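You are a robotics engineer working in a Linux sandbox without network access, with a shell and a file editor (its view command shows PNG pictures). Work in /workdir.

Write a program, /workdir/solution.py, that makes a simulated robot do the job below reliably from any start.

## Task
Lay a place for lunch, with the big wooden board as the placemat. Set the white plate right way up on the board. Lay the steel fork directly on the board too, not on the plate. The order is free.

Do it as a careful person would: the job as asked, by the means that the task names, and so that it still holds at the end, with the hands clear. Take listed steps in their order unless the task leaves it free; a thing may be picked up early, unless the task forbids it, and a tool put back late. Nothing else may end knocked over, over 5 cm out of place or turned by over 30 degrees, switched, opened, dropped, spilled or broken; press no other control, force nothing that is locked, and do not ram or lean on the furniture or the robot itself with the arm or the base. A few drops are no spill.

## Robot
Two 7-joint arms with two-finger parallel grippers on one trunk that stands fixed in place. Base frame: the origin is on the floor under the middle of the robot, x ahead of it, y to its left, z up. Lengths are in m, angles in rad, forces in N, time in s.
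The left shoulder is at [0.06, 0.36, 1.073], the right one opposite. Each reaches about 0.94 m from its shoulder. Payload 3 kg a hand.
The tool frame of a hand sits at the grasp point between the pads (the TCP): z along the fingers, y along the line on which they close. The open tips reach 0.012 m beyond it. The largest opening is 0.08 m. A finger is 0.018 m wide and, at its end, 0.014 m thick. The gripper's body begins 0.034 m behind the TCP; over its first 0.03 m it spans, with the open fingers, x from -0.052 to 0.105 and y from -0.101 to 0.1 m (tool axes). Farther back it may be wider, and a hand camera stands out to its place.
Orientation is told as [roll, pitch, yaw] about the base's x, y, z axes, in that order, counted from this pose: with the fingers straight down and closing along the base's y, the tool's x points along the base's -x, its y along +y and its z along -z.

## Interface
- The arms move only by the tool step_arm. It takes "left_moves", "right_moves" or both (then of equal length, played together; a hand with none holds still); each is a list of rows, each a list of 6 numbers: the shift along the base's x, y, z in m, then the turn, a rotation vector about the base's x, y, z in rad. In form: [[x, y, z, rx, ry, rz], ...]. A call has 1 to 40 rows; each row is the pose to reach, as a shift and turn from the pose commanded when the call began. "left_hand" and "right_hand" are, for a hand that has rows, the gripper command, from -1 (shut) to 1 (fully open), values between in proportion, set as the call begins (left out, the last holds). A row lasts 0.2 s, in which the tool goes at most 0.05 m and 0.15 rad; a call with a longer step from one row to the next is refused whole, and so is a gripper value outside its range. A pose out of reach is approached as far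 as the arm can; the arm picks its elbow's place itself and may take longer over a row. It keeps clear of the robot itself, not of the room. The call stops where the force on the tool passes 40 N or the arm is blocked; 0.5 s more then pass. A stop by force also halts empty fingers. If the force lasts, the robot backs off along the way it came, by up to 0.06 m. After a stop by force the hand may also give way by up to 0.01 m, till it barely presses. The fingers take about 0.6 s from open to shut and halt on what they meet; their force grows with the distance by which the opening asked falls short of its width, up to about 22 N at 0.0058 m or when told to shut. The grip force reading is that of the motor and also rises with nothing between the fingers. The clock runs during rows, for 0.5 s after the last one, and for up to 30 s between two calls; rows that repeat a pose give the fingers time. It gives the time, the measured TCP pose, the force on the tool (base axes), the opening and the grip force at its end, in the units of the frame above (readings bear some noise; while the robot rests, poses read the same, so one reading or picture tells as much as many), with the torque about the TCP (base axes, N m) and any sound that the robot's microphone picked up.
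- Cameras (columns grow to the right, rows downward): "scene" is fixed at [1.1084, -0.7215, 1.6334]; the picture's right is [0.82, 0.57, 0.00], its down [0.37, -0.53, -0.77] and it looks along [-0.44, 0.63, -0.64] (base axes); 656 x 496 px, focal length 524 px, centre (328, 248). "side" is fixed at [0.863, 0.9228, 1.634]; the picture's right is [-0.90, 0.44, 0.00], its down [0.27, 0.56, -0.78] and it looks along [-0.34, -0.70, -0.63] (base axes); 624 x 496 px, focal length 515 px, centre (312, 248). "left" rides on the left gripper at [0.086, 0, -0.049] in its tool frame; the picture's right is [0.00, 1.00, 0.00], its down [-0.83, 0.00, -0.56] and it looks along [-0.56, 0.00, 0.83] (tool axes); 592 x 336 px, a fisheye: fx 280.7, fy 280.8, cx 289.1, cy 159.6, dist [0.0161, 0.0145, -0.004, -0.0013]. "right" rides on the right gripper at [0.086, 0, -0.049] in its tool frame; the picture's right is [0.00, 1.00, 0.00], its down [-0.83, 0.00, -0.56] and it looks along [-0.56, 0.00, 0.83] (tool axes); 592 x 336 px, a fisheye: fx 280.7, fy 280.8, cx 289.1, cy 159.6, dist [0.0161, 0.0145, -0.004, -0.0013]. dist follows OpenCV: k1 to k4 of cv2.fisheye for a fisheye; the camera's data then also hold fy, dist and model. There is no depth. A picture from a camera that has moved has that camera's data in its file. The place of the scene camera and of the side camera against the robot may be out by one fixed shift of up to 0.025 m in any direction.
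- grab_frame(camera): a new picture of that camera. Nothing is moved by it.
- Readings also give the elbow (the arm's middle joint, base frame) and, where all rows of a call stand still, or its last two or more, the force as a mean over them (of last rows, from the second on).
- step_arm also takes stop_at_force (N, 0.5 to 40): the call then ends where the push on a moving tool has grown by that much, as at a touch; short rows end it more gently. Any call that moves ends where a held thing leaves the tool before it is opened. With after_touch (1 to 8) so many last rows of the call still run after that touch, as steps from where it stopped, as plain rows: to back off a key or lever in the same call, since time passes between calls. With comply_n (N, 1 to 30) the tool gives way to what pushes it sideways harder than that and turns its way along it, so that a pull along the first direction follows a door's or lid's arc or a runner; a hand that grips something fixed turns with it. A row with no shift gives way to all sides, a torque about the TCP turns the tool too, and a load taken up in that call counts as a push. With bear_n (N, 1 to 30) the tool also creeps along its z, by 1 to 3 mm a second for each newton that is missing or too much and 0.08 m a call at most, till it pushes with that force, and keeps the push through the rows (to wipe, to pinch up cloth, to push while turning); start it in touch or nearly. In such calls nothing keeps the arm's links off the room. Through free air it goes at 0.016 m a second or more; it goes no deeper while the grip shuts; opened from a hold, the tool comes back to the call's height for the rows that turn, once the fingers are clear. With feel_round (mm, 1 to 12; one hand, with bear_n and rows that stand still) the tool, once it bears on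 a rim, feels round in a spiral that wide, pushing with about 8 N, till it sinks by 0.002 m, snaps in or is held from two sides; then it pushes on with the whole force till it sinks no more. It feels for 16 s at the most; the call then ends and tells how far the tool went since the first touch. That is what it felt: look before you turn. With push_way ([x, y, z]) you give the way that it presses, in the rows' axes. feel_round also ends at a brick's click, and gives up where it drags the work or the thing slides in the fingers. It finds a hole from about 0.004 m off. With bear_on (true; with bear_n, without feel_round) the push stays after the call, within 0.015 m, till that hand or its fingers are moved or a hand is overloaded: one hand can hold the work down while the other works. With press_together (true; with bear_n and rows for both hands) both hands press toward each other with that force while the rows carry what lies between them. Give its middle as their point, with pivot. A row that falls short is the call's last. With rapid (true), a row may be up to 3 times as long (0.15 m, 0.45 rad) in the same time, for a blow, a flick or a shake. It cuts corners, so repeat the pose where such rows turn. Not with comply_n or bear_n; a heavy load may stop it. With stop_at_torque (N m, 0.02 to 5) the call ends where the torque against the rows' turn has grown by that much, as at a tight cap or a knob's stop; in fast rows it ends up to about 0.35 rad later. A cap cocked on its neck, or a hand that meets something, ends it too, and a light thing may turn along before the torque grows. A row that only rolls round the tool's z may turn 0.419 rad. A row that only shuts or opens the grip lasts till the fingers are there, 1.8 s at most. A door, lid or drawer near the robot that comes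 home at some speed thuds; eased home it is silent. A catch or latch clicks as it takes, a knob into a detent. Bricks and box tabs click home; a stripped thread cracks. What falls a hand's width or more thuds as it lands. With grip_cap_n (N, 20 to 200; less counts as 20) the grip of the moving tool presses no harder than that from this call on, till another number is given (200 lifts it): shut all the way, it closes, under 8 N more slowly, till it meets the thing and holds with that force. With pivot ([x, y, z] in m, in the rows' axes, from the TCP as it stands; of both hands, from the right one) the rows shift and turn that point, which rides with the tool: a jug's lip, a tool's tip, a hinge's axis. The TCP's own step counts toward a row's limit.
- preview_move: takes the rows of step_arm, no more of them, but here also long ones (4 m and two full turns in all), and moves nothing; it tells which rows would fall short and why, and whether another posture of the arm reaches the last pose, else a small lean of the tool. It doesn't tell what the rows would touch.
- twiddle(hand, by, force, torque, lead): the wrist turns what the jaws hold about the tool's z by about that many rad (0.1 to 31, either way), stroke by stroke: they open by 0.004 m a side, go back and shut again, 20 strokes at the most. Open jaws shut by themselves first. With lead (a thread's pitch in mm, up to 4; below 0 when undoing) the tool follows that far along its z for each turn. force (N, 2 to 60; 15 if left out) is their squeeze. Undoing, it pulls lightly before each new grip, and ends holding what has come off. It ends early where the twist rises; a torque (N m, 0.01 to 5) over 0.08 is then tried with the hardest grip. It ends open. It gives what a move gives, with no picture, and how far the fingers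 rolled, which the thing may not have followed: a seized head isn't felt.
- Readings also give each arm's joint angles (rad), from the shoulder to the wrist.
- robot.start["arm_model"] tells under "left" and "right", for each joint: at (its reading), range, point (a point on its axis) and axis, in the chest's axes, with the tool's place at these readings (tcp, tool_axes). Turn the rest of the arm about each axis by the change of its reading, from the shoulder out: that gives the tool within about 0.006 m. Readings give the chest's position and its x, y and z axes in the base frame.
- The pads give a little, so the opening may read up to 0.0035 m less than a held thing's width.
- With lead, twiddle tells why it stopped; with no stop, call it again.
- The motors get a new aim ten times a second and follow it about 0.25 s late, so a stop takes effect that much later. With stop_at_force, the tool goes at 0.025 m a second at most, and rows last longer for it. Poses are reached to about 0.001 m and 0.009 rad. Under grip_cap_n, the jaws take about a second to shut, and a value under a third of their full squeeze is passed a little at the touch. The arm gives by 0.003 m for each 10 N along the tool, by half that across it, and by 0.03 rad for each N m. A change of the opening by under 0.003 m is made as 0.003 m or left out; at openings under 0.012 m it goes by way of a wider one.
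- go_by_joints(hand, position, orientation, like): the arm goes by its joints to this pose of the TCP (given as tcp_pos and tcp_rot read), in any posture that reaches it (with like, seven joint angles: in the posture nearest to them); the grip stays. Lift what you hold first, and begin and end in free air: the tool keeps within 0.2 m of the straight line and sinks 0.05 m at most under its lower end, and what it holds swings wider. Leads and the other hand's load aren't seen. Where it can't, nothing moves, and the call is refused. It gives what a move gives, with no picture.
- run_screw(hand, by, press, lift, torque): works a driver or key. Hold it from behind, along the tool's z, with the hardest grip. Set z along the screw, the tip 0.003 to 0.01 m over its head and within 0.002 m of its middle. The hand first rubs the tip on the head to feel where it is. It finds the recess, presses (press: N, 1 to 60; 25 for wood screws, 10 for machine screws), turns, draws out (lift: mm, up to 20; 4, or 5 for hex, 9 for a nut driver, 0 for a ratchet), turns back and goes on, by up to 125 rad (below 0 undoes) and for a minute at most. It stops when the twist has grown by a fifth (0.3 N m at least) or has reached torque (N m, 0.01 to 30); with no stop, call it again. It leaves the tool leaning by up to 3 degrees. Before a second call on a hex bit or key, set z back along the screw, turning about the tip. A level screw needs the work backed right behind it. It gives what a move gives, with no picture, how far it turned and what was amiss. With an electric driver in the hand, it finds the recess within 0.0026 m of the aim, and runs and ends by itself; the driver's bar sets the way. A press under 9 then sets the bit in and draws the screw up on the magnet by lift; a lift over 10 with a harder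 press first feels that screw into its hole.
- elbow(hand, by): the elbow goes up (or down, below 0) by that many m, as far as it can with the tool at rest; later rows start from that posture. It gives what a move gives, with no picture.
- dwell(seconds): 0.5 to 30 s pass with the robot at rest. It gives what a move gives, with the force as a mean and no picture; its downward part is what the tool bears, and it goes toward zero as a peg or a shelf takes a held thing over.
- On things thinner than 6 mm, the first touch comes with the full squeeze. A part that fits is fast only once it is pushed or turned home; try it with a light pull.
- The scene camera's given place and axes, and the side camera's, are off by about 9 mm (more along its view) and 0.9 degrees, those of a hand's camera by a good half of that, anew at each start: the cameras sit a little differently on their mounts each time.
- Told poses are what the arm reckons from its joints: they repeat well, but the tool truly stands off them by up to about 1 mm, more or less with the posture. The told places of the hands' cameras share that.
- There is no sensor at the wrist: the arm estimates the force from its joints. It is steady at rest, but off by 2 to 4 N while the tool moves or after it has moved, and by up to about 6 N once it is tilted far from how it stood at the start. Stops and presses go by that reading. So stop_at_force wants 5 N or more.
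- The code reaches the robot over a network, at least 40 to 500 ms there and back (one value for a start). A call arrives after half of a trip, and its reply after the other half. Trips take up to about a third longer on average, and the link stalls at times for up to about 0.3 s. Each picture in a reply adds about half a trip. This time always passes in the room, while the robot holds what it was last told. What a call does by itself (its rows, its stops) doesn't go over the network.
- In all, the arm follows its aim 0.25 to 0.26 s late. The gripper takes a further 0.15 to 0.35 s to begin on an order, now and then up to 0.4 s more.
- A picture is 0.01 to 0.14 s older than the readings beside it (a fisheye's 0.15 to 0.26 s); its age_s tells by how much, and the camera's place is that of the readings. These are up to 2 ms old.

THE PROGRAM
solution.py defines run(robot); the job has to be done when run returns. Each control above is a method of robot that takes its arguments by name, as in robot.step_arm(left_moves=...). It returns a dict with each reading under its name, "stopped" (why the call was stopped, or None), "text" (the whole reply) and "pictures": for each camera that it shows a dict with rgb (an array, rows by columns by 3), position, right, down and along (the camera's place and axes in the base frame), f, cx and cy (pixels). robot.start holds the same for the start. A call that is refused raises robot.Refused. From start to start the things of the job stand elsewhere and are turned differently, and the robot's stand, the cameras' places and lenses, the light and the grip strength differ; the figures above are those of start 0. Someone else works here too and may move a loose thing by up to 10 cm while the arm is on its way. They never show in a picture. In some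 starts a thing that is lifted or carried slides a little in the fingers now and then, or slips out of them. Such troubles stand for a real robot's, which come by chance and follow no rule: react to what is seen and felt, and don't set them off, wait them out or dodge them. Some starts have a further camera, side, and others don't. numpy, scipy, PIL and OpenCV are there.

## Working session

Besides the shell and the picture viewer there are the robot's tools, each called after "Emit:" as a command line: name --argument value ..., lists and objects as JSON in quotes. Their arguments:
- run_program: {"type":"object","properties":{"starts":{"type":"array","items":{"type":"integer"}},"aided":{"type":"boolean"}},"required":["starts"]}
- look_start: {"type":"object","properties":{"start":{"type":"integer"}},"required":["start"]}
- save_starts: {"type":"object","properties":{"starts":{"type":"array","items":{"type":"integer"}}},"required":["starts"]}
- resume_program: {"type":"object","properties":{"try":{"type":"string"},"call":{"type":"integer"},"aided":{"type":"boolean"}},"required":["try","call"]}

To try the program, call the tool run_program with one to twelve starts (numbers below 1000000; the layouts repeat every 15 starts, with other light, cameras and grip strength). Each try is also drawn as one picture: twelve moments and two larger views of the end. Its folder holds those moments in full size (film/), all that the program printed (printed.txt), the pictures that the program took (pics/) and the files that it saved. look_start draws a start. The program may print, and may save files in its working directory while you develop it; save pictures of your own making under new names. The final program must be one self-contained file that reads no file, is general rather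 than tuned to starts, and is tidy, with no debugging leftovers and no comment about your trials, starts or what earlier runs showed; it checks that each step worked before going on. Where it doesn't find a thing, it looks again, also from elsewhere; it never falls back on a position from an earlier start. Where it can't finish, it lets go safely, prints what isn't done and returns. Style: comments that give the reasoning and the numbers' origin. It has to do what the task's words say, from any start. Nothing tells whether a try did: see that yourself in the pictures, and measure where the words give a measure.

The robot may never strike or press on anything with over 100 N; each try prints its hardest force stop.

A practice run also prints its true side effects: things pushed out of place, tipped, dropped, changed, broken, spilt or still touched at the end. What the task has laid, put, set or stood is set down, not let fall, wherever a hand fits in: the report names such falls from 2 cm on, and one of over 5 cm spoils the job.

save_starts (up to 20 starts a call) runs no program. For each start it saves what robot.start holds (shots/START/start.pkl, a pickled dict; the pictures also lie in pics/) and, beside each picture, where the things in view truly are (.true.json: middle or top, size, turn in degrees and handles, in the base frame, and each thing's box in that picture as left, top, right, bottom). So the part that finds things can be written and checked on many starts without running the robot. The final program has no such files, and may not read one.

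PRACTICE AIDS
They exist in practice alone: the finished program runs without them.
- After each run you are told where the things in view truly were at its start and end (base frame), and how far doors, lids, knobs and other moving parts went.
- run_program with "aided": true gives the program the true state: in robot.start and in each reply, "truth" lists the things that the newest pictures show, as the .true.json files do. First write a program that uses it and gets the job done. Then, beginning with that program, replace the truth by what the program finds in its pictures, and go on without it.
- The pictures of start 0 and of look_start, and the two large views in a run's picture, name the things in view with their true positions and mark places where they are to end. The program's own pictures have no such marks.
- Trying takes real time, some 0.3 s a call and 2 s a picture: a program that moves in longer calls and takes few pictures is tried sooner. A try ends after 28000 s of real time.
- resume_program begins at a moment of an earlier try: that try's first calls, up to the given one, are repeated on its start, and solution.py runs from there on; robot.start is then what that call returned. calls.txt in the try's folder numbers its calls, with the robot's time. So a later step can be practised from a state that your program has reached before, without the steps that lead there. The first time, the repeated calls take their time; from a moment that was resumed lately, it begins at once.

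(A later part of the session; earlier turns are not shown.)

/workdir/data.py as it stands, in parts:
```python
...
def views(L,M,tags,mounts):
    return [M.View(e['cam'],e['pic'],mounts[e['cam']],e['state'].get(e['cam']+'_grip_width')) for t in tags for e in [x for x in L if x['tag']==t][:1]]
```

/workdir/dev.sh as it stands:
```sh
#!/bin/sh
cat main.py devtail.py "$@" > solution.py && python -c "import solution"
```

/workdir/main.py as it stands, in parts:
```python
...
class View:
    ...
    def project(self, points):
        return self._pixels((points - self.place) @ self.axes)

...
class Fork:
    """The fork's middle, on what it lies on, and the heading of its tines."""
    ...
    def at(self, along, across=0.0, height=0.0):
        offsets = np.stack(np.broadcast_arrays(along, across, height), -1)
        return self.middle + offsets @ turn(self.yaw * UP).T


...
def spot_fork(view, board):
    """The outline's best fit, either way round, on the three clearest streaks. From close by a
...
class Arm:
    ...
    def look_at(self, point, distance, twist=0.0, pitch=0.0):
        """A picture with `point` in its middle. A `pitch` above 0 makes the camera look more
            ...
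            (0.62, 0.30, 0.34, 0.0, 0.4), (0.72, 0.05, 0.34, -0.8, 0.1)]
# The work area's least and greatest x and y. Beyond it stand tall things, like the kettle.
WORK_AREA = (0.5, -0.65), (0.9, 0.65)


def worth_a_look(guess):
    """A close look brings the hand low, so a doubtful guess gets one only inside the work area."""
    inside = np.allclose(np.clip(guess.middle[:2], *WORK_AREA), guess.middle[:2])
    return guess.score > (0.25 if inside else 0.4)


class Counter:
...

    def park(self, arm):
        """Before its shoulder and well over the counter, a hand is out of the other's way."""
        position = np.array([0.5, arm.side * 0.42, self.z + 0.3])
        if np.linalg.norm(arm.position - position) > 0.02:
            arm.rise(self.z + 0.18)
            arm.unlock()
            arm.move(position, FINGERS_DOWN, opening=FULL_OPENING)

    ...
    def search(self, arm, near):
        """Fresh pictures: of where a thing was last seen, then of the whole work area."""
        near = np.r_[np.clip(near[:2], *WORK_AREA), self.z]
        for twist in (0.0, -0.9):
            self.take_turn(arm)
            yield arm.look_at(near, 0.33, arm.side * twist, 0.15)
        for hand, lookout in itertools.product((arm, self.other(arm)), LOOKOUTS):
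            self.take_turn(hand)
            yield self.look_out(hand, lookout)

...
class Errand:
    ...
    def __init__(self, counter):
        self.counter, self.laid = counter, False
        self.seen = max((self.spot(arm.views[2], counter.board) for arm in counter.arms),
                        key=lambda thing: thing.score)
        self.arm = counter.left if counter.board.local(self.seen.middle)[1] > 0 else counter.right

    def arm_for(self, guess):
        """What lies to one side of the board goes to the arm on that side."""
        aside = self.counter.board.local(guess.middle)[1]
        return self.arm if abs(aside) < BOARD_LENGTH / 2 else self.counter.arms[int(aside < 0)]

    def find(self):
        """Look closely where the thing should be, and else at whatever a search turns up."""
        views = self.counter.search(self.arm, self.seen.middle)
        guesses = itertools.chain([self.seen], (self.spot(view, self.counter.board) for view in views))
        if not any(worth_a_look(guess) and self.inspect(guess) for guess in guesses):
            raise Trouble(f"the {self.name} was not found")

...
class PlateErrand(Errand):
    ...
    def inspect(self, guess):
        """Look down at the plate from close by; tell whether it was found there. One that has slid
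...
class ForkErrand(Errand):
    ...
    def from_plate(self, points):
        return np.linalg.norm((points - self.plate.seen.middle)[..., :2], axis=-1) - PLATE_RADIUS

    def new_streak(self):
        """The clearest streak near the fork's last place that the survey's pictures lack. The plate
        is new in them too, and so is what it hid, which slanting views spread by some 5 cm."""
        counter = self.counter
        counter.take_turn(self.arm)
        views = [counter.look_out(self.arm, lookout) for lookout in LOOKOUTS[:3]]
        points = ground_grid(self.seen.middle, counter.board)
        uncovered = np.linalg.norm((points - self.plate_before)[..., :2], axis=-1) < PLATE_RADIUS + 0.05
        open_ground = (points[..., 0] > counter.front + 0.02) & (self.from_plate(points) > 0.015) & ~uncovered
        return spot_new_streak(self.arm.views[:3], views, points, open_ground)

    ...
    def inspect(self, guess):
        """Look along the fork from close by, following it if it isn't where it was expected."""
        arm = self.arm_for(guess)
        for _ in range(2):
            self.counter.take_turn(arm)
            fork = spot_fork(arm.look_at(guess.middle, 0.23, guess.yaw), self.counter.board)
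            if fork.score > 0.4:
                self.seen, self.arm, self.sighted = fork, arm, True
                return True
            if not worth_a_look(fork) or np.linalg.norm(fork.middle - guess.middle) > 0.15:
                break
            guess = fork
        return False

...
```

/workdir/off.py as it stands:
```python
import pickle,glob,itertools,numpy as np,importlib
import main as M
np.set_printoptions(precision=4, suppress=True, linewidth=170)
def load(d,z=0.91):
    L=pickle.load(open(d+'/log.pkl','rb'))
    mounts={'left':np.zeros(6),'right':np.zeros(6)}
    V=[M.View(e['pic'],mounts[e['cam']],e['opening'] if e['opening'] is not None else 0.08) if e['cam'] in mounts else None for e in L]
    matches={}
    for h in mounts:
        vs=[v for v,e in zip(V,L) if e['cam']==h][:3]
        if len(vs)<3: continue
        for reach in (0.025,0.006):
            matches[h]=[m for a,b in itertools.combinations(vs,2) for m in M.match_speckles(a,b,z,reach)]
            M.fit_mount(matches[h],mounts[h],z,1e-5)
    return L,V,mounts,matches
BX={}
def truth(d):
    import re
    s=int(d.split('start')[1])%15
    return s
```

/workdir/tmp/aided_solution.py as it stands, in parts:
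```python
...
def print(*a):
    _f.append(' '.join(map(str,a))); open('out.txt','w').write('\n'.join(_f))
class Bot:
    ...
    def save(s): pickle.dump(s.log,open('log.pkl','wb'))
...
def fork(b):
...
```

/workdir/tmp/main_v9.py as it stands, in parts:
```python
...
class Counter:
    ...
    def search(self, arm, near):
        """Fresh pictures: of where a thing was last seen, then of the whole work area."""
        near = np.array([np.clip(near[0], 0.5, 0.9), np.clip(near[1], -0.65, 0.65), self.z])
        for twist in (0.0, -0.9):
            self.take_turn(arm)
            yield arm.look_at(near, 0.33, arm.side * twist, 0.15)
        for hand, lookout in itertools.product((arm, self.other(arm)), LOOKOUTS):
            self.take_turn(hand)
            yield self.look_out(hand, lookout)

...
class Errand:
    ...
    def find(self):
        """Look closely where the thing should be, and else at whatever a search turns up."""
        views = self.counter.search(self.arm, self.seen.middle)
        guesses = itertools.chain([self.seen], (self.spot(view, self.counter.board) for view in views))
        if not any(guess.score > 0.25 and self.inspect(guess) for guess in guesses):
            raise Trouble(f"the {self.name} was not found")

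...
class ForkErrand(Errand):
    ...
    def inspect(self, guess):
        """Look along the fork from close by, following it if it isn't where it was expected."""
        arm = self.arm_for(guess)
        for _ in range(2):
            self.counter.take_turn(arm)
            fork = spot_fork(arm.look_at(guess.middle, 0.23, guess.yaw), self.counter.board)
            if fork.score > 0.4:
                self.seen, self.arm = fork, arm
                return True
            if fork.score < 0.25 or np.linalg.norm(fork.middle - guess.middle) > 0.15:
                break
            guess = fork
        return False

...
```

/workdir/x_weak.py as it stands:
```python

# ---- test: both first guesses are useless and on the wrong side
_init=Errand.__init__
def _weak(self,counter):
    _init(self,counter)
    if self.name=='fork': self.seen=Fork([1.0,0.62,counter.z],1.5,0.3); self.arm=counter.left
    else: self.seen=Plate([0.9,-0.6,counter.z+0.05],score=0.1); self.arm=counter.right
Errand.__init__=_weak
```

```bash
cd /workdir; cp tmp/main_v9.py solution.py; f=runs/030_start298/out.txt; grep -nE "pick_|place_(fork|plate)|draw_it|STOP" $f | grep -v in_place | cut -c1-130 | head -30; echo; n=$(grep -n "in_place_fork" $f | head -1 | cut -d: -f1); sed -n "$((n-6)),$((n+12))p" $f | cut -c1-230; echo; grep -o "preview: .*" $f | cut -c1-110 | sed 's/[0-9.]\+/N/g' | sort | uniq -c | sort -rn | head
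```

```text
99:  pick_plate -> True 
102:STOP clock: 141.3; left_tcp_pos: [0.5986, 0.1592, 1.0479]; left_tcp_rot: [1.081, 0.0, -1.543]; left_wrist_force: [0.6, 2.0, -3
105:  place_plate -> False 
123:  draw_it -> None 
124:  pick_plate -> False 
144:  draw_it -> None 
145:  pick_plate -> False 
174:  pick_plate -> True 
184:  place_plate -> True 
277:  draw_it -> None 
278:  pick_fork -> False 
368:  draw_it -> None 
369:  pick_fork -> False 
461:  draw_it -> None 
462:  pick_fork -> False 
554:  draw_it -> None 
555:  pick_fork -> False 
631:  draw_it -> None 
632:  pick_fork -> False 
724:  draw_it -> None 
725:  pick_fork -> False 
817:  draw_it -> None 
818:  pick_fork -> False 
910:  draw_it -> None 
911:  pick_fork -> False 
1002:  draw_it -> None 
1003:  pick_fork -> False 
1095:  draw_it -> None 
1096:  pick_fork -> False 
1218:  draw_it -> None 

179 preview: left hand would fall short: row 1, 2, 3 (row 1: the arm is stretched; short by 0.025 m and 0.052 rad; no clear posture reaches the last pose from here
180 preview: left hand would fall short: row 2, 3 (row 2: the arm is stretched; short by 0.091 m and 0.192 rad; no clear posture reaches the last pose from here)
181 t=283 left [0.8621, 0.6457, 1.0807] [0.281, -0.211, -0.73] w=0.0798 F=[1.7, -0.5, 0.6]  q4=0.473 G=0.0  REACH
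183 picture 33 left
  spot_fork -> Fork([1.1092 0.5963 0.9102] -0.299 s=0.42) 
  board_moved -> False 
  in_place_fork -> False 
  fit_mount -> (np.float64(0.9102001416568497), 900) 8 pairs [-0.0001 -0.0037 -0.0026 -0.001   0.0037  0.0023]
  spot_timer -> [] 
184 preview: left hand would fall short: row 1, 2, 3 (row 1: the arm is stretched; short by 0.087 m and 0.175 rad; no clear posture reaches the last pose from here
185 preview: left hand would fall short: row 1, 2, 3 (row 1: the arm is stretched; short by 0.087 m and 0.175 rad; no clear posture reaches the last pose from here
186 preview: left hand would fall short: row 1, 2, 3 (row 1: the arm is stretched; short by 0.081 m and 0.175 rad; no clear posture reaches the last pose from here
187 preview: left hand would fall short: row 1, 2, 3 (row 1: the arm is stretched; short by 0.092 m and 0.175 rad; no clear posture reaches the last pose from here
188 preview: left hand would fall short: row 1, 2, 3 (row 1: the arm is stretched; short by 0.052 m and 0.105 rad; no clear posture reaches the last pose from here
189 preview: left hand would fall short: row 1, 2, 3, 4 (row 1: the arm is stretched; short by 0.065 m and 0.175 rad; no clear posture reaches the last pose from h
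190 preview: left hand would fall short: row 1, 2, 3 (row 1: the arm is stretched; short by 0.081 m and 0.175 rad; no clear posture reaches the last pose from here
191 preview: left hand would fall short: row 1, 2, 3 (row 1: the arm is stretched; short by 0.092 m and 0.175 rad; no clear posture reaches the last pose from here
192 preview: left hand would fall short: row 1, 2, 3 (row 1: the arm is stretched; short by 0.052 m and 0.105 rad; no clear posture reaches the last pose from here
193 preview: left hand would fall short: row 1, 2, 3, 4 (row 1: the arm is stretched; short by 0.065 m and 0.175 rad; no clear posture reaches the last pose from h

    421 preview: left hand would fall short: row N, N, N, N, N (row N: the arm is stretched; short by N m and N
    236 preview: left hand would fall short: row N, N, N, N, N, N, N, N, N, N (row N: the arm is stretched; short by 
    184 preview: left hand would fall short: row N, N, N, N, N, N (row N: the arm is stretched; short by N m and N
    156 preview: left hand would fall short: row N, N, N, N (row N: the arm is stretched; short by N m and N r
    100 preview: left hand would fall short: row N, N, N, N, N, N, N, N, N, N, N (row N: the arm is stretched; short
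     78 preview: left hand would fall short: row N, N, N, N, N, N, N, N, N (row N: the arm is stretched; short by N
     64 preview: left hand would fall short: row N, N, N, N, N, N, N (row N: the arm is stretched; short by N m an
     44 preview: left hand would fall short: row N, N, N (row N: the arm is stretched; short by N m and N rad;
     26 preview: left hand would fall short: row N, N (row N: the arm is stretched; short by N m and N rad; no
     13 preview: left hand would fall short: row N, N, N, N, N, N, N, N, N, N, N, N (row N: the arm is stretched; s
```

```bash
cd /workdir; f=runs/030_start305/out.txt; grep -nE "pick_|place_(fork|plate)|draw_it|STOP" $f | grep -v in_place | cut -c1-130 | head -30; grep -o "preview: .*" $f | cut -c1-110 | sed 's/[0-9.]\+/N/g' | sort | uniq -c | sort -rn | head -5; grep -n "in_place_fork" $f | head -3
```

```text
98:  pick_plate -> True 
108:  place_plate -> True 
201:  draw_it -> None 
202:  pick_fork -> False 
230:  draw_it -> None 
339:  draw_it -> None 
340:  pick_fork -> False 
417:  pick_fork -> False 
437:  pick_fork -> True 
447:  place_fork -> True 
     32 preview: left hand would fall short: row N, N, N, N (row N: the arm is stretched; short by N m and N r
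     24 preview: left hand would fall short: row N, N, N (row N: the arm is stretched; short by N m and N rad;
     20 preview: left hand would fall short: row N, N, N, N, N, N, N, N, N, N, N, N (row N: the arm is stretched; s
     18 preview: left hand would fall short: row N, N, N, N, N (row N: the arm is stretched; short by N m and N
     11 preview: left hand would fall short: row N, N, N, N, N, N (row N: the arm is stretched; short by N m and N
133:  in_place_fork -> False 
271:  in_place_fork -> False 
410:  in_place_fork -> False 
```

```bash
cd /workdir; grep -nE "spot_fork|picture|streak" runs/030_start305/out.txt | sed -n 22,44p | cut -c1-90; grep -c STOP runs/030_start305/out.txt; grep -E "spot_fork" runs/030_start298/out.txt | sed -n 1,8p; python3 - <<'E'
import off,main as M,numpy as np,cv2,re
from PIL import Image
ims=[]
for d in ('runs/030_start298','runs/030_start305'):
    L,V,_,_=off.load(d)
    t=open(d+'/out.txt').read()
    m=[x for x in re.finditer(r'picture (\d+) left\n  spot_fork -> Fork\(\[\s*(\S+)\s+(\S+)\s+(\S+)\s*\] (\S+) s=(0\.[4-9]\d)',t)][:2]
    for x in m:
        k=int(x[1]); f=M.Fork([float(x[i]) for i in(2,3,4)],float(x[5])); im=np.ascontiguousarray(L[k]['pic']['rgb'][...,:3]).copy()
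        for sg in(-1,1): cv2.polylines(im,[V[k].project(f.at(M.FORK_ALONG,sg*M.FORK_HALF,M.FORK_HIGH)).astype(np.int32)],False,(255,0,0))
        ims.append(im)
while len(ims)<4: ims.append(ims[0]*0)
Image.fromarray(np.vstack([np.hstack(ims[:2]),np.hstack(ims[2:4])])).save('tmp/a.png')
E
```

```text
91:93 picture 19 left
111:110 picture 20 left
119:116 picture 21 left
120:  spot_fork -> Fork([0.7965 0.4099 0.9102] -0.965 s=0.17) 
124:122 picture 22 left
125:  spot_fork -> Fork([1.138  0.6701 0.9102] -0.157 s=0.47) 
130:128 picture 23 left
131:  spot_fork -> Fork([1.1225 0.6748 0.9102] -0.142 s=0.50) 
208:201 picture 24 left
209:  spot_fork -> Fork([1.0431 0.6182 0.9102] 3.112 s=0.29) 
212:206 picture 25 left
214:210 picture 26 left
217:215 picture 27 left
218:  spot_new_streak -> Fork([1.0527 0.6195 0.9102] 0.0 s=0.33) 
223:221 picture 28 left
224:  spot_fork -> Fork([0.9408 0.6654 0.9102] 1.473 s=0.23) 
236:233 picture 29 left
237:  spot_fork -> Fork([1.0244 0.6219 0.9102] 3.074 s=0.27) 
240:238 picture 30 left
242:242 picture 31 left
245:247 picture 32 left
246:  spot_new_streak -> Fork([1.2981 0.3662 0.9102] 1.571 s=0.24) 
251:253 picture 33 left
0
  spot_fork -> Fork([0.5654 0.4546 0.9102] -1.428 s=0.22) 
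  spot_fork -> Fork([ 0.8004 -0.5443  0.9102] -1.391 s=0.59) 
  spot_fork -> Fork([0.8544 0.9102 0.9102] -2.281 s=0.14) 
  spot_fork -> Fork([1.1096 0.5878 0.9102] -0.352 s=0.50) 
  spot_fork -> Fork([1.1092 0.5963 0.9102] -0.299 s=0.42) 
  spot_fork -> Fork([1.1241 0.5965 0.9102] -0.284 s=0.40) 
  spot_fork -> Fork([1.0627 0.7209 0.9102] 0.501 s=0.48) 
  spot_fork -> Fork([1.0305 0.5661 0.9102] 3.112 s=0.28) 
```

View /workdir/tmp/a.png

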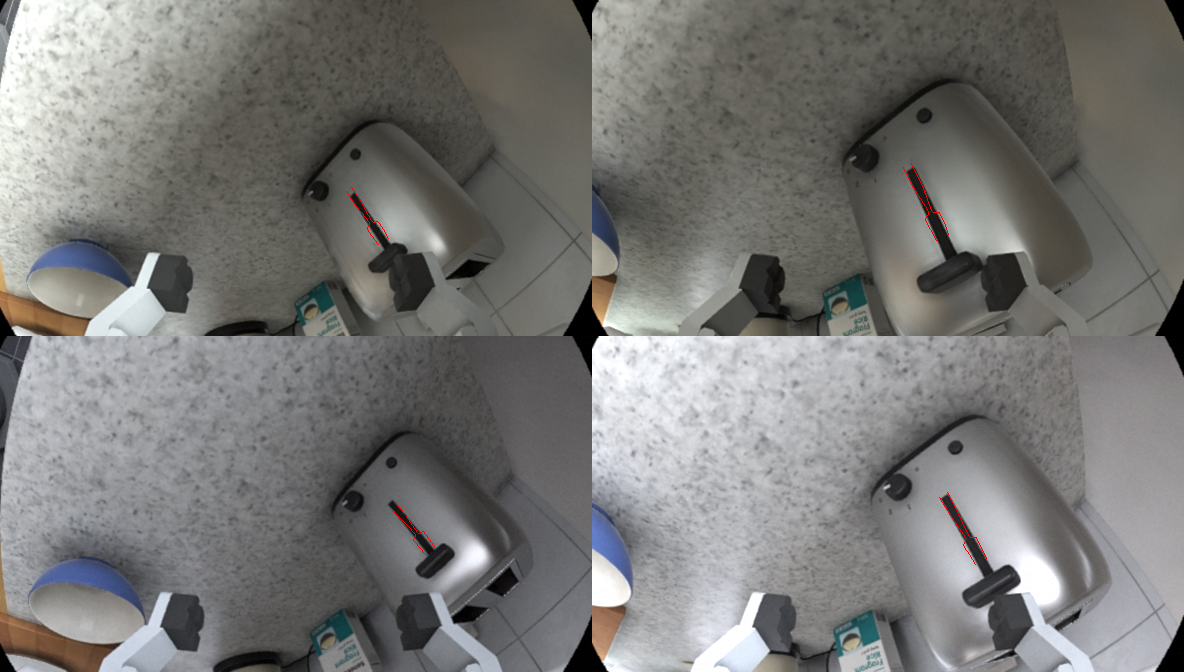

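```bash
cd /workdir; grep -h spot_counter_front runs/030*/out.txt; python3 - <<'E'
s=open('main.py').read()
s=s.replace('''# The work area's least and greatest x and y. Beyond it stand tall things, like the kettle.
WORK_AREA = (0.5, -0.65), (0.9, 0.65)


def worth_a_look(guess):
    """A close look brings the hand low, so a doubtful guess gets one only inside the work area."""
    inside = np.allclose(np.clip(guess.middle[:2], *WORK_AREA), guess.middle[:2])
    return guess.score > (0.25 if inside else 0.4)

''','\n')
s=s.replace("near = np.r_[np.clip(near[:2], *WORK_AREA), self.z]","near = np.array([np.clip(near[0], 0.5, 0.9), np.clip(near[1], -0.65, 0.65), self.z])")
s=s.replace("if not any(worth_a_look(guess) and self.inspect(guess) for guess in guesses):","if not any(guess.score > 0.25 and self.inspect(guess) for guess in guesses):")
s=s.replace("if not worth_a_look(fork) or np.linalg.norm(fork.middle - guess.middle) > 0.15:","if fork.score < 0.25 or np.linalg.norm(fork.middle - guess.middle) > 0.15:")
s=s.replace('''    def park(self, arm):
''','''    def in_work_area(self, points):
        """The front 0.34 of the counter, and 0.1 before it for the board's overhang. Behind that and
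        far to the sides stand tall things, which the hands must not come down on."""
        behind = points[..., 0] - self.front
        return (behind > -0.1) & (behind < 0.34) & (np.abs(points[..., 1]) < 0.75)

    def park(self, arm):
''')
s=s.replace('''        self.seen = max((self.spot(arm.views[2], counter.board) for arm in counter.arms),
                        key=lambda thing: thing.score)
''','''        self.seen = max((self.sight(arm.views[2]) for arm in counter.arms), key=lambda thing: thing.score)
''')
s=s.replace('''    def arm_for(self, guess):
''','''    def sight(self, view):
        """The thing as this picture shows it. Outside the work area it doesn't count: the slot of a
        toaster's lever, for one, has a fork's outline."""
        thing = self.spot(view, self.counter.board)
        thing.score *= self.counter.in_work_area(thing.middle)
        return thing

    def arm_for(self, guess):
''')
s=s.replace('''        views = self.counter.search(self.arm, self.seen.middle)
        guesses = itertools.chain([self.seen], (self.spot(view, self.counter.board) for view in views))
''','''        views = self.counter.search(self.arm, self.seen.middle)
        guesses = itertools.chain([self.seen], map(self.sight, views))
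''')
s=s.replace("fork = spot_fork(arm.look_at(guess.middle, 0.23, guess.yaw), self.counter.board)","fork = self.sight(arm.look_at(guess.middle, 0.23, guess.yaw))")
s=s.replace('''        open_ground = (points[..., 0] > counter.front + 0.02) & (self.from_plate(points) > 0.015) & ~uncovered
''','''        open_ground = (counter.in_work_area(points) & (points[..., 0] > counter.front + 0.02)
                       & (self.from_plate(points) > 0.015) & ~uncovered)
''')
open('main.py','w').write(s)
E
awk 'length>110' main.py; diff tmp/main_v9.py main.py; sed -i 's/1.5,0.3)/1.5,0.0)/' x_weak.py; ./dev.sh x_weak.py
```

```text
  spot_counter_front -> 0.582 
  spot_counter_front -> 0.6749999999999999 
  spot_counter_front -> 0.579 
  spot_counter_front -> 0.582 
  spot_counter_front -> 0.627 
718a719,724
>     def in_work_area(self, points):
>         """The front 0.34 of the counter, and 0.1 before it for the board's overhang. Behind that and
>         far to the sides stand tall things, which the hands must not come down on."""
>         behind = points[..., 0] - self.front
>         return (behind > -0.1) & (behind < 0.34) & (np.abs(points[..., 1]) < 0.75)
> 
835,836c841
<         self.seen = max((self.spot(arm.views[2], counter.board) for arm in counter.arms),
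<                         key=lambda thing: thing.score)
---
>         self.seen = max((self.sight(arm.views[2]) for arm in counter.arms), key=lambda thing: thing.score)
838a844,850
>     def sight(self, view):
>         """The thing as this picture shows it. Outside the work area it doesn't count: the slot of a
>         toaster's lever, for one, has a fork's outline."""
>         thing = self.spot(view, self.counter.board)
>         thing.score *= self.counter.in_work_area(thing.middle)
>         return thing
> 
847c859
<         guesses = itertools.chain([self.seen], (self.spot(view, self.counter.board) for view in views))
---
>         guesses = itertools.chain([self.seen], map(self.sight, views))
1015c1027,1028
<         self.plate, self.held_at, self.misses = plate, None, 0
---
>         self.plate, self.plate_before = plate, plate.seen.middle
>         self.sighted, self.held_at, self.misses = False, None, 0
1019a1033,1044
>     def new_streak(self):
>         """The clearest streak near the fork's last place that the survey's pictures lack. The plate
>         is new in them too, and so is what it hid, which slanting views spread by some 5 cm."""
>         counter = self.counter
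>         counter.take_turn(self.arm)
>         views = [counter.look_out(self.arm, lookout) for lookout in LOOKOUTS[:3]]
>         points = ground_grid(self.seen.middle, counter.board)
>         uncovered = np.linalg.norm((points - self.plate_before)[..., :2], axis=-1) < PLATE_RADIUS + 0.05
>         open_ground = (counter.in_work_area(points) & (points[..., 0] > counter.front + 0.02)
>                        & (self.from_plate(points) > 0.015) & ~uncovered)
>         return spot_new_streak(self.arm.views[:3], views, points, open_ground)
> 
1022,1025c1047,1050
<         fit. It still shows as a streak that the survey's pictures lack, and is nudged flat."""
<         counter = self.counter
<         for _ in range(4):
<             if self.seen.score > 0.25 and self.inspect(self.seen):
---
>         fit. It still shows as a new streak, of 0.35 or more, and is nudged flat. A mere streak is
>         trusted only near where the fork has been sighted from close by."""
>         for _ in range(4 if self.sighted else 0):
>             if self.inspect(self.seen):
1027,1032c1052,1053
<             counter.take_turn(self.arm)
<             views = [counter.look_out(self.arm, lookout) for lookout in LOOKOUTS[:3]]
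<             points = ground_grid(self.seen.middle, counter.board)
<             open_ground = (points[..., 0] > counter.front + 0.02) & (self.from_plate(points) > 0.015)
<             streak = spot_new_streak(self.arm.views[:3], views, points, open_ground)
<             if streak.score < 0.2:
---
>             streak = self.new_streak()
>             if streak.score < 0.3:
1057c1078
<             fork = spot_fork(arm.look_at(guess.middle, 0.23, guess.yaw), self.counter.board)
---
>             fork = self.sight(arm.look_at(guess.middle, 0.23, guess.yaw))
1059c1080
<                 self.seen, self.arm = fork, arm
---
>                 self.seen, self.arm, self.sighted = fork, arm, True
```

Emit:
run_program --starts '[298,305,286,303]'

```text
start 298: the program ran to its end; ended at 387 s after 275 calls; force stops 0; side effects: none; picture: runs/031_start298/film.png
truly, at the start (base frame, m): side plate middle [0.72, 0.35, 0.982], turned -180.0 degrees; large chopping board middle [0.67, -0.085, 0.919], turned -90.0 degrees; fork middle [0.801, -0.547, 0.921], turned -80.0 degrees; cereal bowl middle [0.72, 0.35, 0.944], turned -180.0 degrees; shallow drawer middle [0.791, 0.085, 0.775], slid to 0.0 (shut 0.0, open 0.37)
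truly, at the end (base frame, m): side plate middle [0.64, -0.056, 0.938], turned 165.0 degrees; large chopping board middle [0.67, -0.085, 0.919], turned -90.0 degrees; fork middle [0.674, -0.233, 0.939], turned 1.0 degrees; cereal bowl middle [0.72, 0.35, 0.944], turned -180.0 degrees
truly, parts that move: shallow drawer slides from 0 (shut) to 370 (open) mm: 0 at the start, 0 to 0 on the way, 0 at the end; toaster browning dial turns from 0 (shut) to 250 (open) degrees: 100 at the start, 100 to 100 on the way, 100 at the end; toaster cancel button slides from 0 (shut) to 2 (open) mm: -0 at the start, -0 to -0 on the way, -0 at the end; toaster lever slides from 0 (shut) to 76 (open) mm: -0 at the start, -0 to -0 on the way, -0 at the end; dial turns from 0 (shut) to 355 (open) degrees: 0 at the start, 0 to 0 on the way, 0 at the end; kettle switch turns from 0 (shut) to 14 (open) degrees: 0 at the start, 0 to 0 on the way, 0 at the end
The plate lies on the board.
The fork lies on the board.

start 305: the program ran to its end; ended at 362 s after 210 calls; force stops 0; side effects: none; picture: runs/031_start305/film.png
truly, at the start (base frame, m): side plate middle [0.72, 0.4, 0.982], turned -180.0 degrees; large chopping board middle [0.67, -0.035, 0.919], turned -90.0 degrees; fork middle [0.65, -0.467, 0.921], turned 138.0 degrees; cereal bowl middle [0.72, 0.4, 0.944], turned -180.0 degrees
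truly, at the end (base frame, m): side plate middle [0.639, -0.004, 0.938], turned 159.0 degrees; large chopping board middle [0.67, -0.035, 0.919], turned -90.0 degrees; fork middle [0.67, -0.183, 0.939], turned 1.0 degrees; cereal bowl middle [0.72, 0.4, 0.944], turned -180.0 degrees
truly, parts that move: toaster browning dial turns from 0 (shut) to 250 (open) degrees: 100 at the start, 100 to 100 on the way, 100 at the end; kettle switch turns from 0 (shut) to 14 (open) degrees: 0 at the start, 0 to 0 on the way, 0 at the end; kettle lid turns from 0 (shut) to 82 (open) degrees: -0 at the start, -0 to -0 on the way, -0 at the end; toaster cancel button slides from 0 (shut) to 2 (open) mm: -0 at the start, -0 to -0 on the way, -0 at the end; toaster lever slides from 0 (shut) to 76 (open) mm: -0 at the start, -0 to -0 on the way, -0 at the end; dial turns from 0 (shut) to 355 (open) degrees: 0 at the start, 0 to 0 on the way, 0 at the end; shallow drawer slides from 0 (shut) to 370 (open) mm: 0 at the start, 0 to 0 on the way, 0 at the end
The plate lies on the board.
The fork lies on the board.

start 286: the program ran to its end; ended at 291 s after 208 calls; force stops 0; side effects: none; picture: runs/031_start286/film.png
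truly, at the start (base frame, m): side plate middle [0.72, 0.3, 0.982], turned -180.0 degrees; large chopping board middle [0.67, -0.135, 0.919], turned -90.0 degrees; fork middle [0.774, -0.525, 0.921], turned -64.0 degrees; cereal bowl middle [0.72, 0.3, 0.944], turned -180.0 degrees; dial middle [0.9, -0.5, 0.958], turned to 0.0 degrees (shut 0.0, open 355.0)
truly, at the end (base frame, m): side plate middle [0.64, -0.103, 0.938], turned 168.0 degrees; large chopping board middle [0.67, -0.135, 0.919], turned -90.0 degrees; fork middle [0.661, -0.281, 0.939], turned 0.0 degrees; cereal bowl middle [0.72, 0.3, 0.944], turned -180.0 degrees
truly, parts that move: dial turns from 0 (shut) to 355 (open) degrees: 0 at the start, 0 to 0 on the way, 0 at the end; toaster browning dial turns from 0 (shut) to 250 (open) degrees: 100 at the start, 100 to 100 on the way, 100 at the end; toaster cancel button slides from 0 (shut) to 2 (open) mm: -0 at the start, -0 to -0 on the way, -0 at the end; toaster lever slides from 0 (shut) to 76 (open) mm: -0 at the start, -0 to -0 on the way, -0 at the end; kettle switch turns from 0 (shut) to 14 (open) degrees: 0 at the start, 0 to 0 on the way, 0 at the end; shallow drawer slides from 0 (shut) to 370 (open) mm: 0 at the start, 0 to 0 on the way, 0 at the end
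The plate lies on the board.
The fork lies on the board.

start 303: the program ran to its end; ended at 416 s after 227 calls; force stops 0; side effects: none; picture: runs/031_start303/film.png
truly, at the start (base frame, m): side plate middle [0.77, 0.35, 0.982], turned -180.0 degrees; large chopping board middle [0.72, -0.085, 0.919], turned -90.0 degrees; fork middle [0.688, -0.533, 0.921], turned 61.0 degrees; cereal bowl middle [0.77, 0.35, 0.944], turned -180.0 degrees
truly, at the end (base frame, m): side plate middle [0.69, -0.054, 0.938], turned 163.0 degrees; large chopping board middle [0.72, -0.085, 0.919], turned -90.0 degrees; fork middle [0.725, -0.232, 0.939], turned 1.0 degrees; cereal bowl middle [0.77, 0.35, 0.944], turned -180.0 degrees
truly, parts that move: toaster browning dial turns from 0 (shut) to 250 (open) degrees: 100 at the start, 100 to 100 on the way, 100 at the end; toaster cancel button slides from 0 (shut) to 2 (open) mm: -0 at the start, -0 to -0 on the way, -0 at the end; toaster lever slides from 0 (shut) to 76 (open) mm: -0 at the start, -0 to -0 on the way, -0 at the end; dial turns from 0 (shut) to 355 (open) degrees: 0 at the start, 0 to 0 on the way, 0 at the end; shallow drawer slides from 0 (shut) to 370 (open) mm: 0 at the start, 0 to 0 on the way, 0 at the end
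The plate lies on the board.
The fork lies on the board.
```

```bash
cd /workdir; python3 - <<'E'
import glob,re
for f in sorted(glob.glob('runs/029*/out.txt')+glob.glob('runs/03[01]*/out.txt')):
    t=open(f).read(); front=float(re.search(r'spot_counter_front -> (\S+)',t)[1])
    S=[tuple(map(float,m)) for m in re.findall(r'spot_fork -> Fork\(\[\s*(\S+)\s+(\S+)\s+\S+\s*\] \S+ s=(\S+)\)',t)]
    P=[tuple(map(float,m)) for m in re.findall(r'spot_plate -> Plate\(\[\s*(\S+)\s+(\S+)\s+\S+\s*\] \[.*?\] s=(\S+)\)',t)]
    ina=lambda L:[s for s in L if -0.1<s[0]-front<0.34 and abs(s[1])<0.75]
    print(f[5:17],'fork',len(S),[s for s in ina(S) if 0.22<s[2]<0.45 or (s[2]>0.4 and s[1]>-0.1)],'plate',[s for s in ina(P) if 0.2<s[2]<0.5])
E
./dev.sh x_dropfork.py
```

```text
029_start302 fork 6 [(0.7196, -0.2325, 0.44)] plate []
029_start303 fork 20 [] plate []
030_start298 fork 44 [] plate [(0.6822, -0.5448, 0.21), (0.7579, 0.1649, 0.36), (0.7815, 0.1817, 0.23), (0.6864, 0.1871, 0.28), (0.6847, 0.1943, 0.28), (0.6639, 0.1951, 0.37), (0.6686, 0.2012, 0.38)]
030_start299 fork 17 [(0.6739, 0.447, 0.26), (0.7062, -0.4343, 0.3)] plate [(0.8284, 0.3546, 0.48)]
030_start301 fork 19 [(0.5173, 0.1081, 0.26)] plate [(0.7221, 0.2923, 0.42), (0.4834, 0.3391, 0.21)]
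030_start305 fork 30 [(0.5645, 0.3637, 0.3), (0.6467, -0.4628, 0.42)] plate []
030_start306 fork 18 [] plate []
031_start286 fork 17 [] plate [(0.7228, 0.2945, 0.44)]
031_start298 fork 20 [(0.5569, 0.3113, 0.24)] plate [(0.683, -0.5445, 0.22)]
031_start303 fork 20 [(0.5755, -0.4603, 0.23)] plate [(0.7181, -0.5902, 0.22), (0.7168, -0.6109, 0.22), (0.7641, -0.5371, 0.21)]
031_start305 fork 17 [] plate []
```

Emit:
run_program --starts '[257,263,265,261]'

```text
start 257: the program ran to its end; ended at 406 s after 223 calls; force stops 0; side effects: none; picture: runs/032_start257/film.png
truly, at the start (base frame, m): side plate middle [0.77, 0.35, 0.982], turned 180.0 degrees; large chopping board middle [0.72, -0.085, 0.919], turned -90.0 degrees; fork middle [0.834, -0.53, 0.921], turned -65.0 degrees; cereal bowl middle [0.77, 0.35, 0.944], turned 180.0 degrees; shallow drawer middle [0.841, 0.085, 0.775], slid to 0.0 (shut 0.0, open 0.37)
truly, at the end (base frame, m): side plate middle [0.691, -0.055, 0.938], turned 164.0 degrees; large chopping board middle [0.72, -0.085, 0.919], turned -90.0 degrees; fork middle [0.712, -0.235, 0.939], turned -2.0 degrees; cereal bowl middle [0.77, 0.35, 0.944], turned -180.0 degrees
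truly, parts that move: shallow drawer slides from 0 (shut) to 370 (open) mm: 0 at the start, 0 to 0 on the way, 0 at the end; toaster browning dial turns from 0 (shut) to 250 (open) degrees: 100 at the start, 100 to 100 on the way, 100 at the end; toaster cancel button slides from 0 (shut) to 2 (open) mm: -0 at the start, -0 to -0 on the way, -0 at the end; toaster lever slides from 0 (shut) to 76 (open) mm: -0 at the start, -0 to -0 on the way, -0 at the end; dial turns from 0 (shut) to 355 (open) degrees: 0 at the start, 0 to 0 on the way, 0 at the end; food cupboard door turns from 0 (shut) to 98 (open) degrees: 0 at the start, 0 to 0 on the way, 0 at the end
The plate lies on the board.
The fork lies on the board.

start 263: the program ran to its end; ended at 399 s after 250 calls; force stops 0; side effects: none; picture: runs/032_start263/film.png
truly, at the start (base frame, m): side plate middle [0.77, 0.4, 0.982], turned -180.0 degrees; large chopping board middle [0.72, -0.035, 0.919], turned -90.0 degrees; fork middle [0.84, -0.374, 0.921], turned -125.0 degrees; cereal bowl middle [0.77, 0.4, 0.944], turned -180.0 degrees; dial middle [0.95, -0.4, 0.958], turned to 0.0 degrees (shut 0.0, open 355.0); kitchen timer middle [0.95, -0.4, 0.927], turned -90.0 degrees
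truly, at the end (base frame, m): side plate middle [0.702, -0.004, 0.938], turned 162.0 degrees; large chopping board middle [0.72, -0.035, 0.919], turned -90.0 degrees; fork middle [0.722, -0.184, 0.939], turned -1.0 degrees; cereal bowl middle [0.77, 0.4, 0.944], turned -180.0 degrees
truly, parts that move: dial turns from 0 (shut) to 355 (open) degrees: 0 at the start, 0 to 0 on the way, 0 at the end; toaster browning dial turns from 0 (shut) to 250 (open) degrees: 100 at the start, 100 to 100 on the way, 100 at the end; toaster cancel button slides from 0 (shut) to 2 (open) mm: -0 at the start, -0 to -0 on the way, -0 at the end; toaster lever slides from 0 (shut) to 76 (open) mm: -0 at the start, -0 to -0 on the way, -0 at the end; shallow drawer slides from 0 (shut) to 370 (open) mm: 0 at the start, 0 to 0 on the way, 0 at the end; food cupboard door turns from 0 (shut) to 98 (open) degrees: 0 at the start, 0 to 0 on the way, 0 at the end; kettle switch turns from 0 (shut) to 14 (open) degrees: 0 at the start, 0 to 0 on the way, 0 at the end
The plate lies on the board.
The fork lies on the board.

start 265: the program ran to its end; ended at 393 s after 261 calls; force stops 0; side effects: none; picture: runs/032_start265/film.png
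truly, at the start (base frame, m): side plate middle [0.77, 0.4, 0.982], turned 180.0 degrees; large chopping board middle [0.72, -0.035, 0.919], turned -90.0 degrees; fork middle [0.776, -0.392, 0.921], turned -1.0 degrees; cereal bowl middle [0.77, 0.4, 0.944], turned 180.0 degrees
truly, at the end (base frame, m): side plate middle [0.69, -0.005, 0.938], turned 160.0 degrees; large chopping board middle [0.72, -0.035, 0.919], turned -90.0 degrees; fork middle [0.722, -0.184, 0.93], turned -1.0 degrees; cereal bowl middle [0.77, 0.4, 0.944], turned 180.0 degrees
truly, parts that move: shallow drawer slides from 0 (shut) to 370 (open) mm: 0 at the start, 0 to 0 on the way, 0 at the end; toaster browning dial turns from 0 (shut) to 250 (open) degrees: 100 at the start, 100 to 100 on the way, 100 at the end; toaster cancel button slides from 0 (shut) to 2 (open) mm: -0 at the start, -0 to -0 on the way, -0 at the end; toaster lever slides from 0 (shut) to 76 (open) mm: -0 at the start, -0 to -0 on the way, -0 at the end; dial turns from 0 (shut) to 355 (open) degrees: 0 at the start, 0 to 0 on the way, 0 at the end
The plate lies on the board.
The fork lies on the board.

start 261: the program ran to its end; ended at 355 s after 245 calls; force stops 0; side effects: none; picture: runs/032_start261/film.png
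truly, at the start (base frame, m): side plate middle [0.77, 0.35, 0.982], turned 180.0 degrees; large chopping board middle [0.72, -0.085, 0.919], turned -90.0 degrees; fork middle [0.829, -0.563, 0.921], turned 0.0 degrees; cereal bowl middle [0.77, 0.35, 0.944], turned 180.0 degrees
truly, at the end (base frame, m): side plate middle [0.69, -0.054, 0.938], turned 165.0 degrees; large chopping board middle [0.72, -0.085, 0.919], turned -90.0 degrees; fork middle [0.718, -0.231, 0.939], turned 0.0 degrees; cereal bowl middle [0.77, 0.35, 0.944], turned -180.0 degrees
truly, parts that move: toaster browning dial turns from 0 (shut) to 250 (open) degrees: 100 at the start, 100 to 100 on the way, 100 at the end; toaster cancel button slides from 0 (shut) to 2 (open) mm: -0 at the start, -0 to -0 on the way, -0 at the end; toaster lever slides from 0 (shut) to 76 (open) mm: -0 at the start, -0 to -0 on the way, -0 at the end; dial turns from 0 (shut) to 355 (open) degrees: 0 at the start, 0 to 0 on the way, 0 at the end; shallow drawer slides from 0 (shut) to 370 (open) mm: 0 at the start, 0 to 0 on the way, 0 at the end; food cupboard door turns from 0 (shut) to 98 (open) degrees: 0 at the start, 0 to 0 on the way, 0 at the end; kettle switch turns from 0 (shut) to 14 (open) degrees: 0 at the start, 0 to 0 on the way, 0 at the end
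The plate lies on the board.
The fork lies on the board.
```

```bash
cd /workdir; cp main.py solution.py; cp main.py tmp/main_v10.py; python3 -m pyflakes solution.py 2>&1 | head -3; grep -c "open(" solution.py
```

```text
python3.13: No module named pyflakes
0
```

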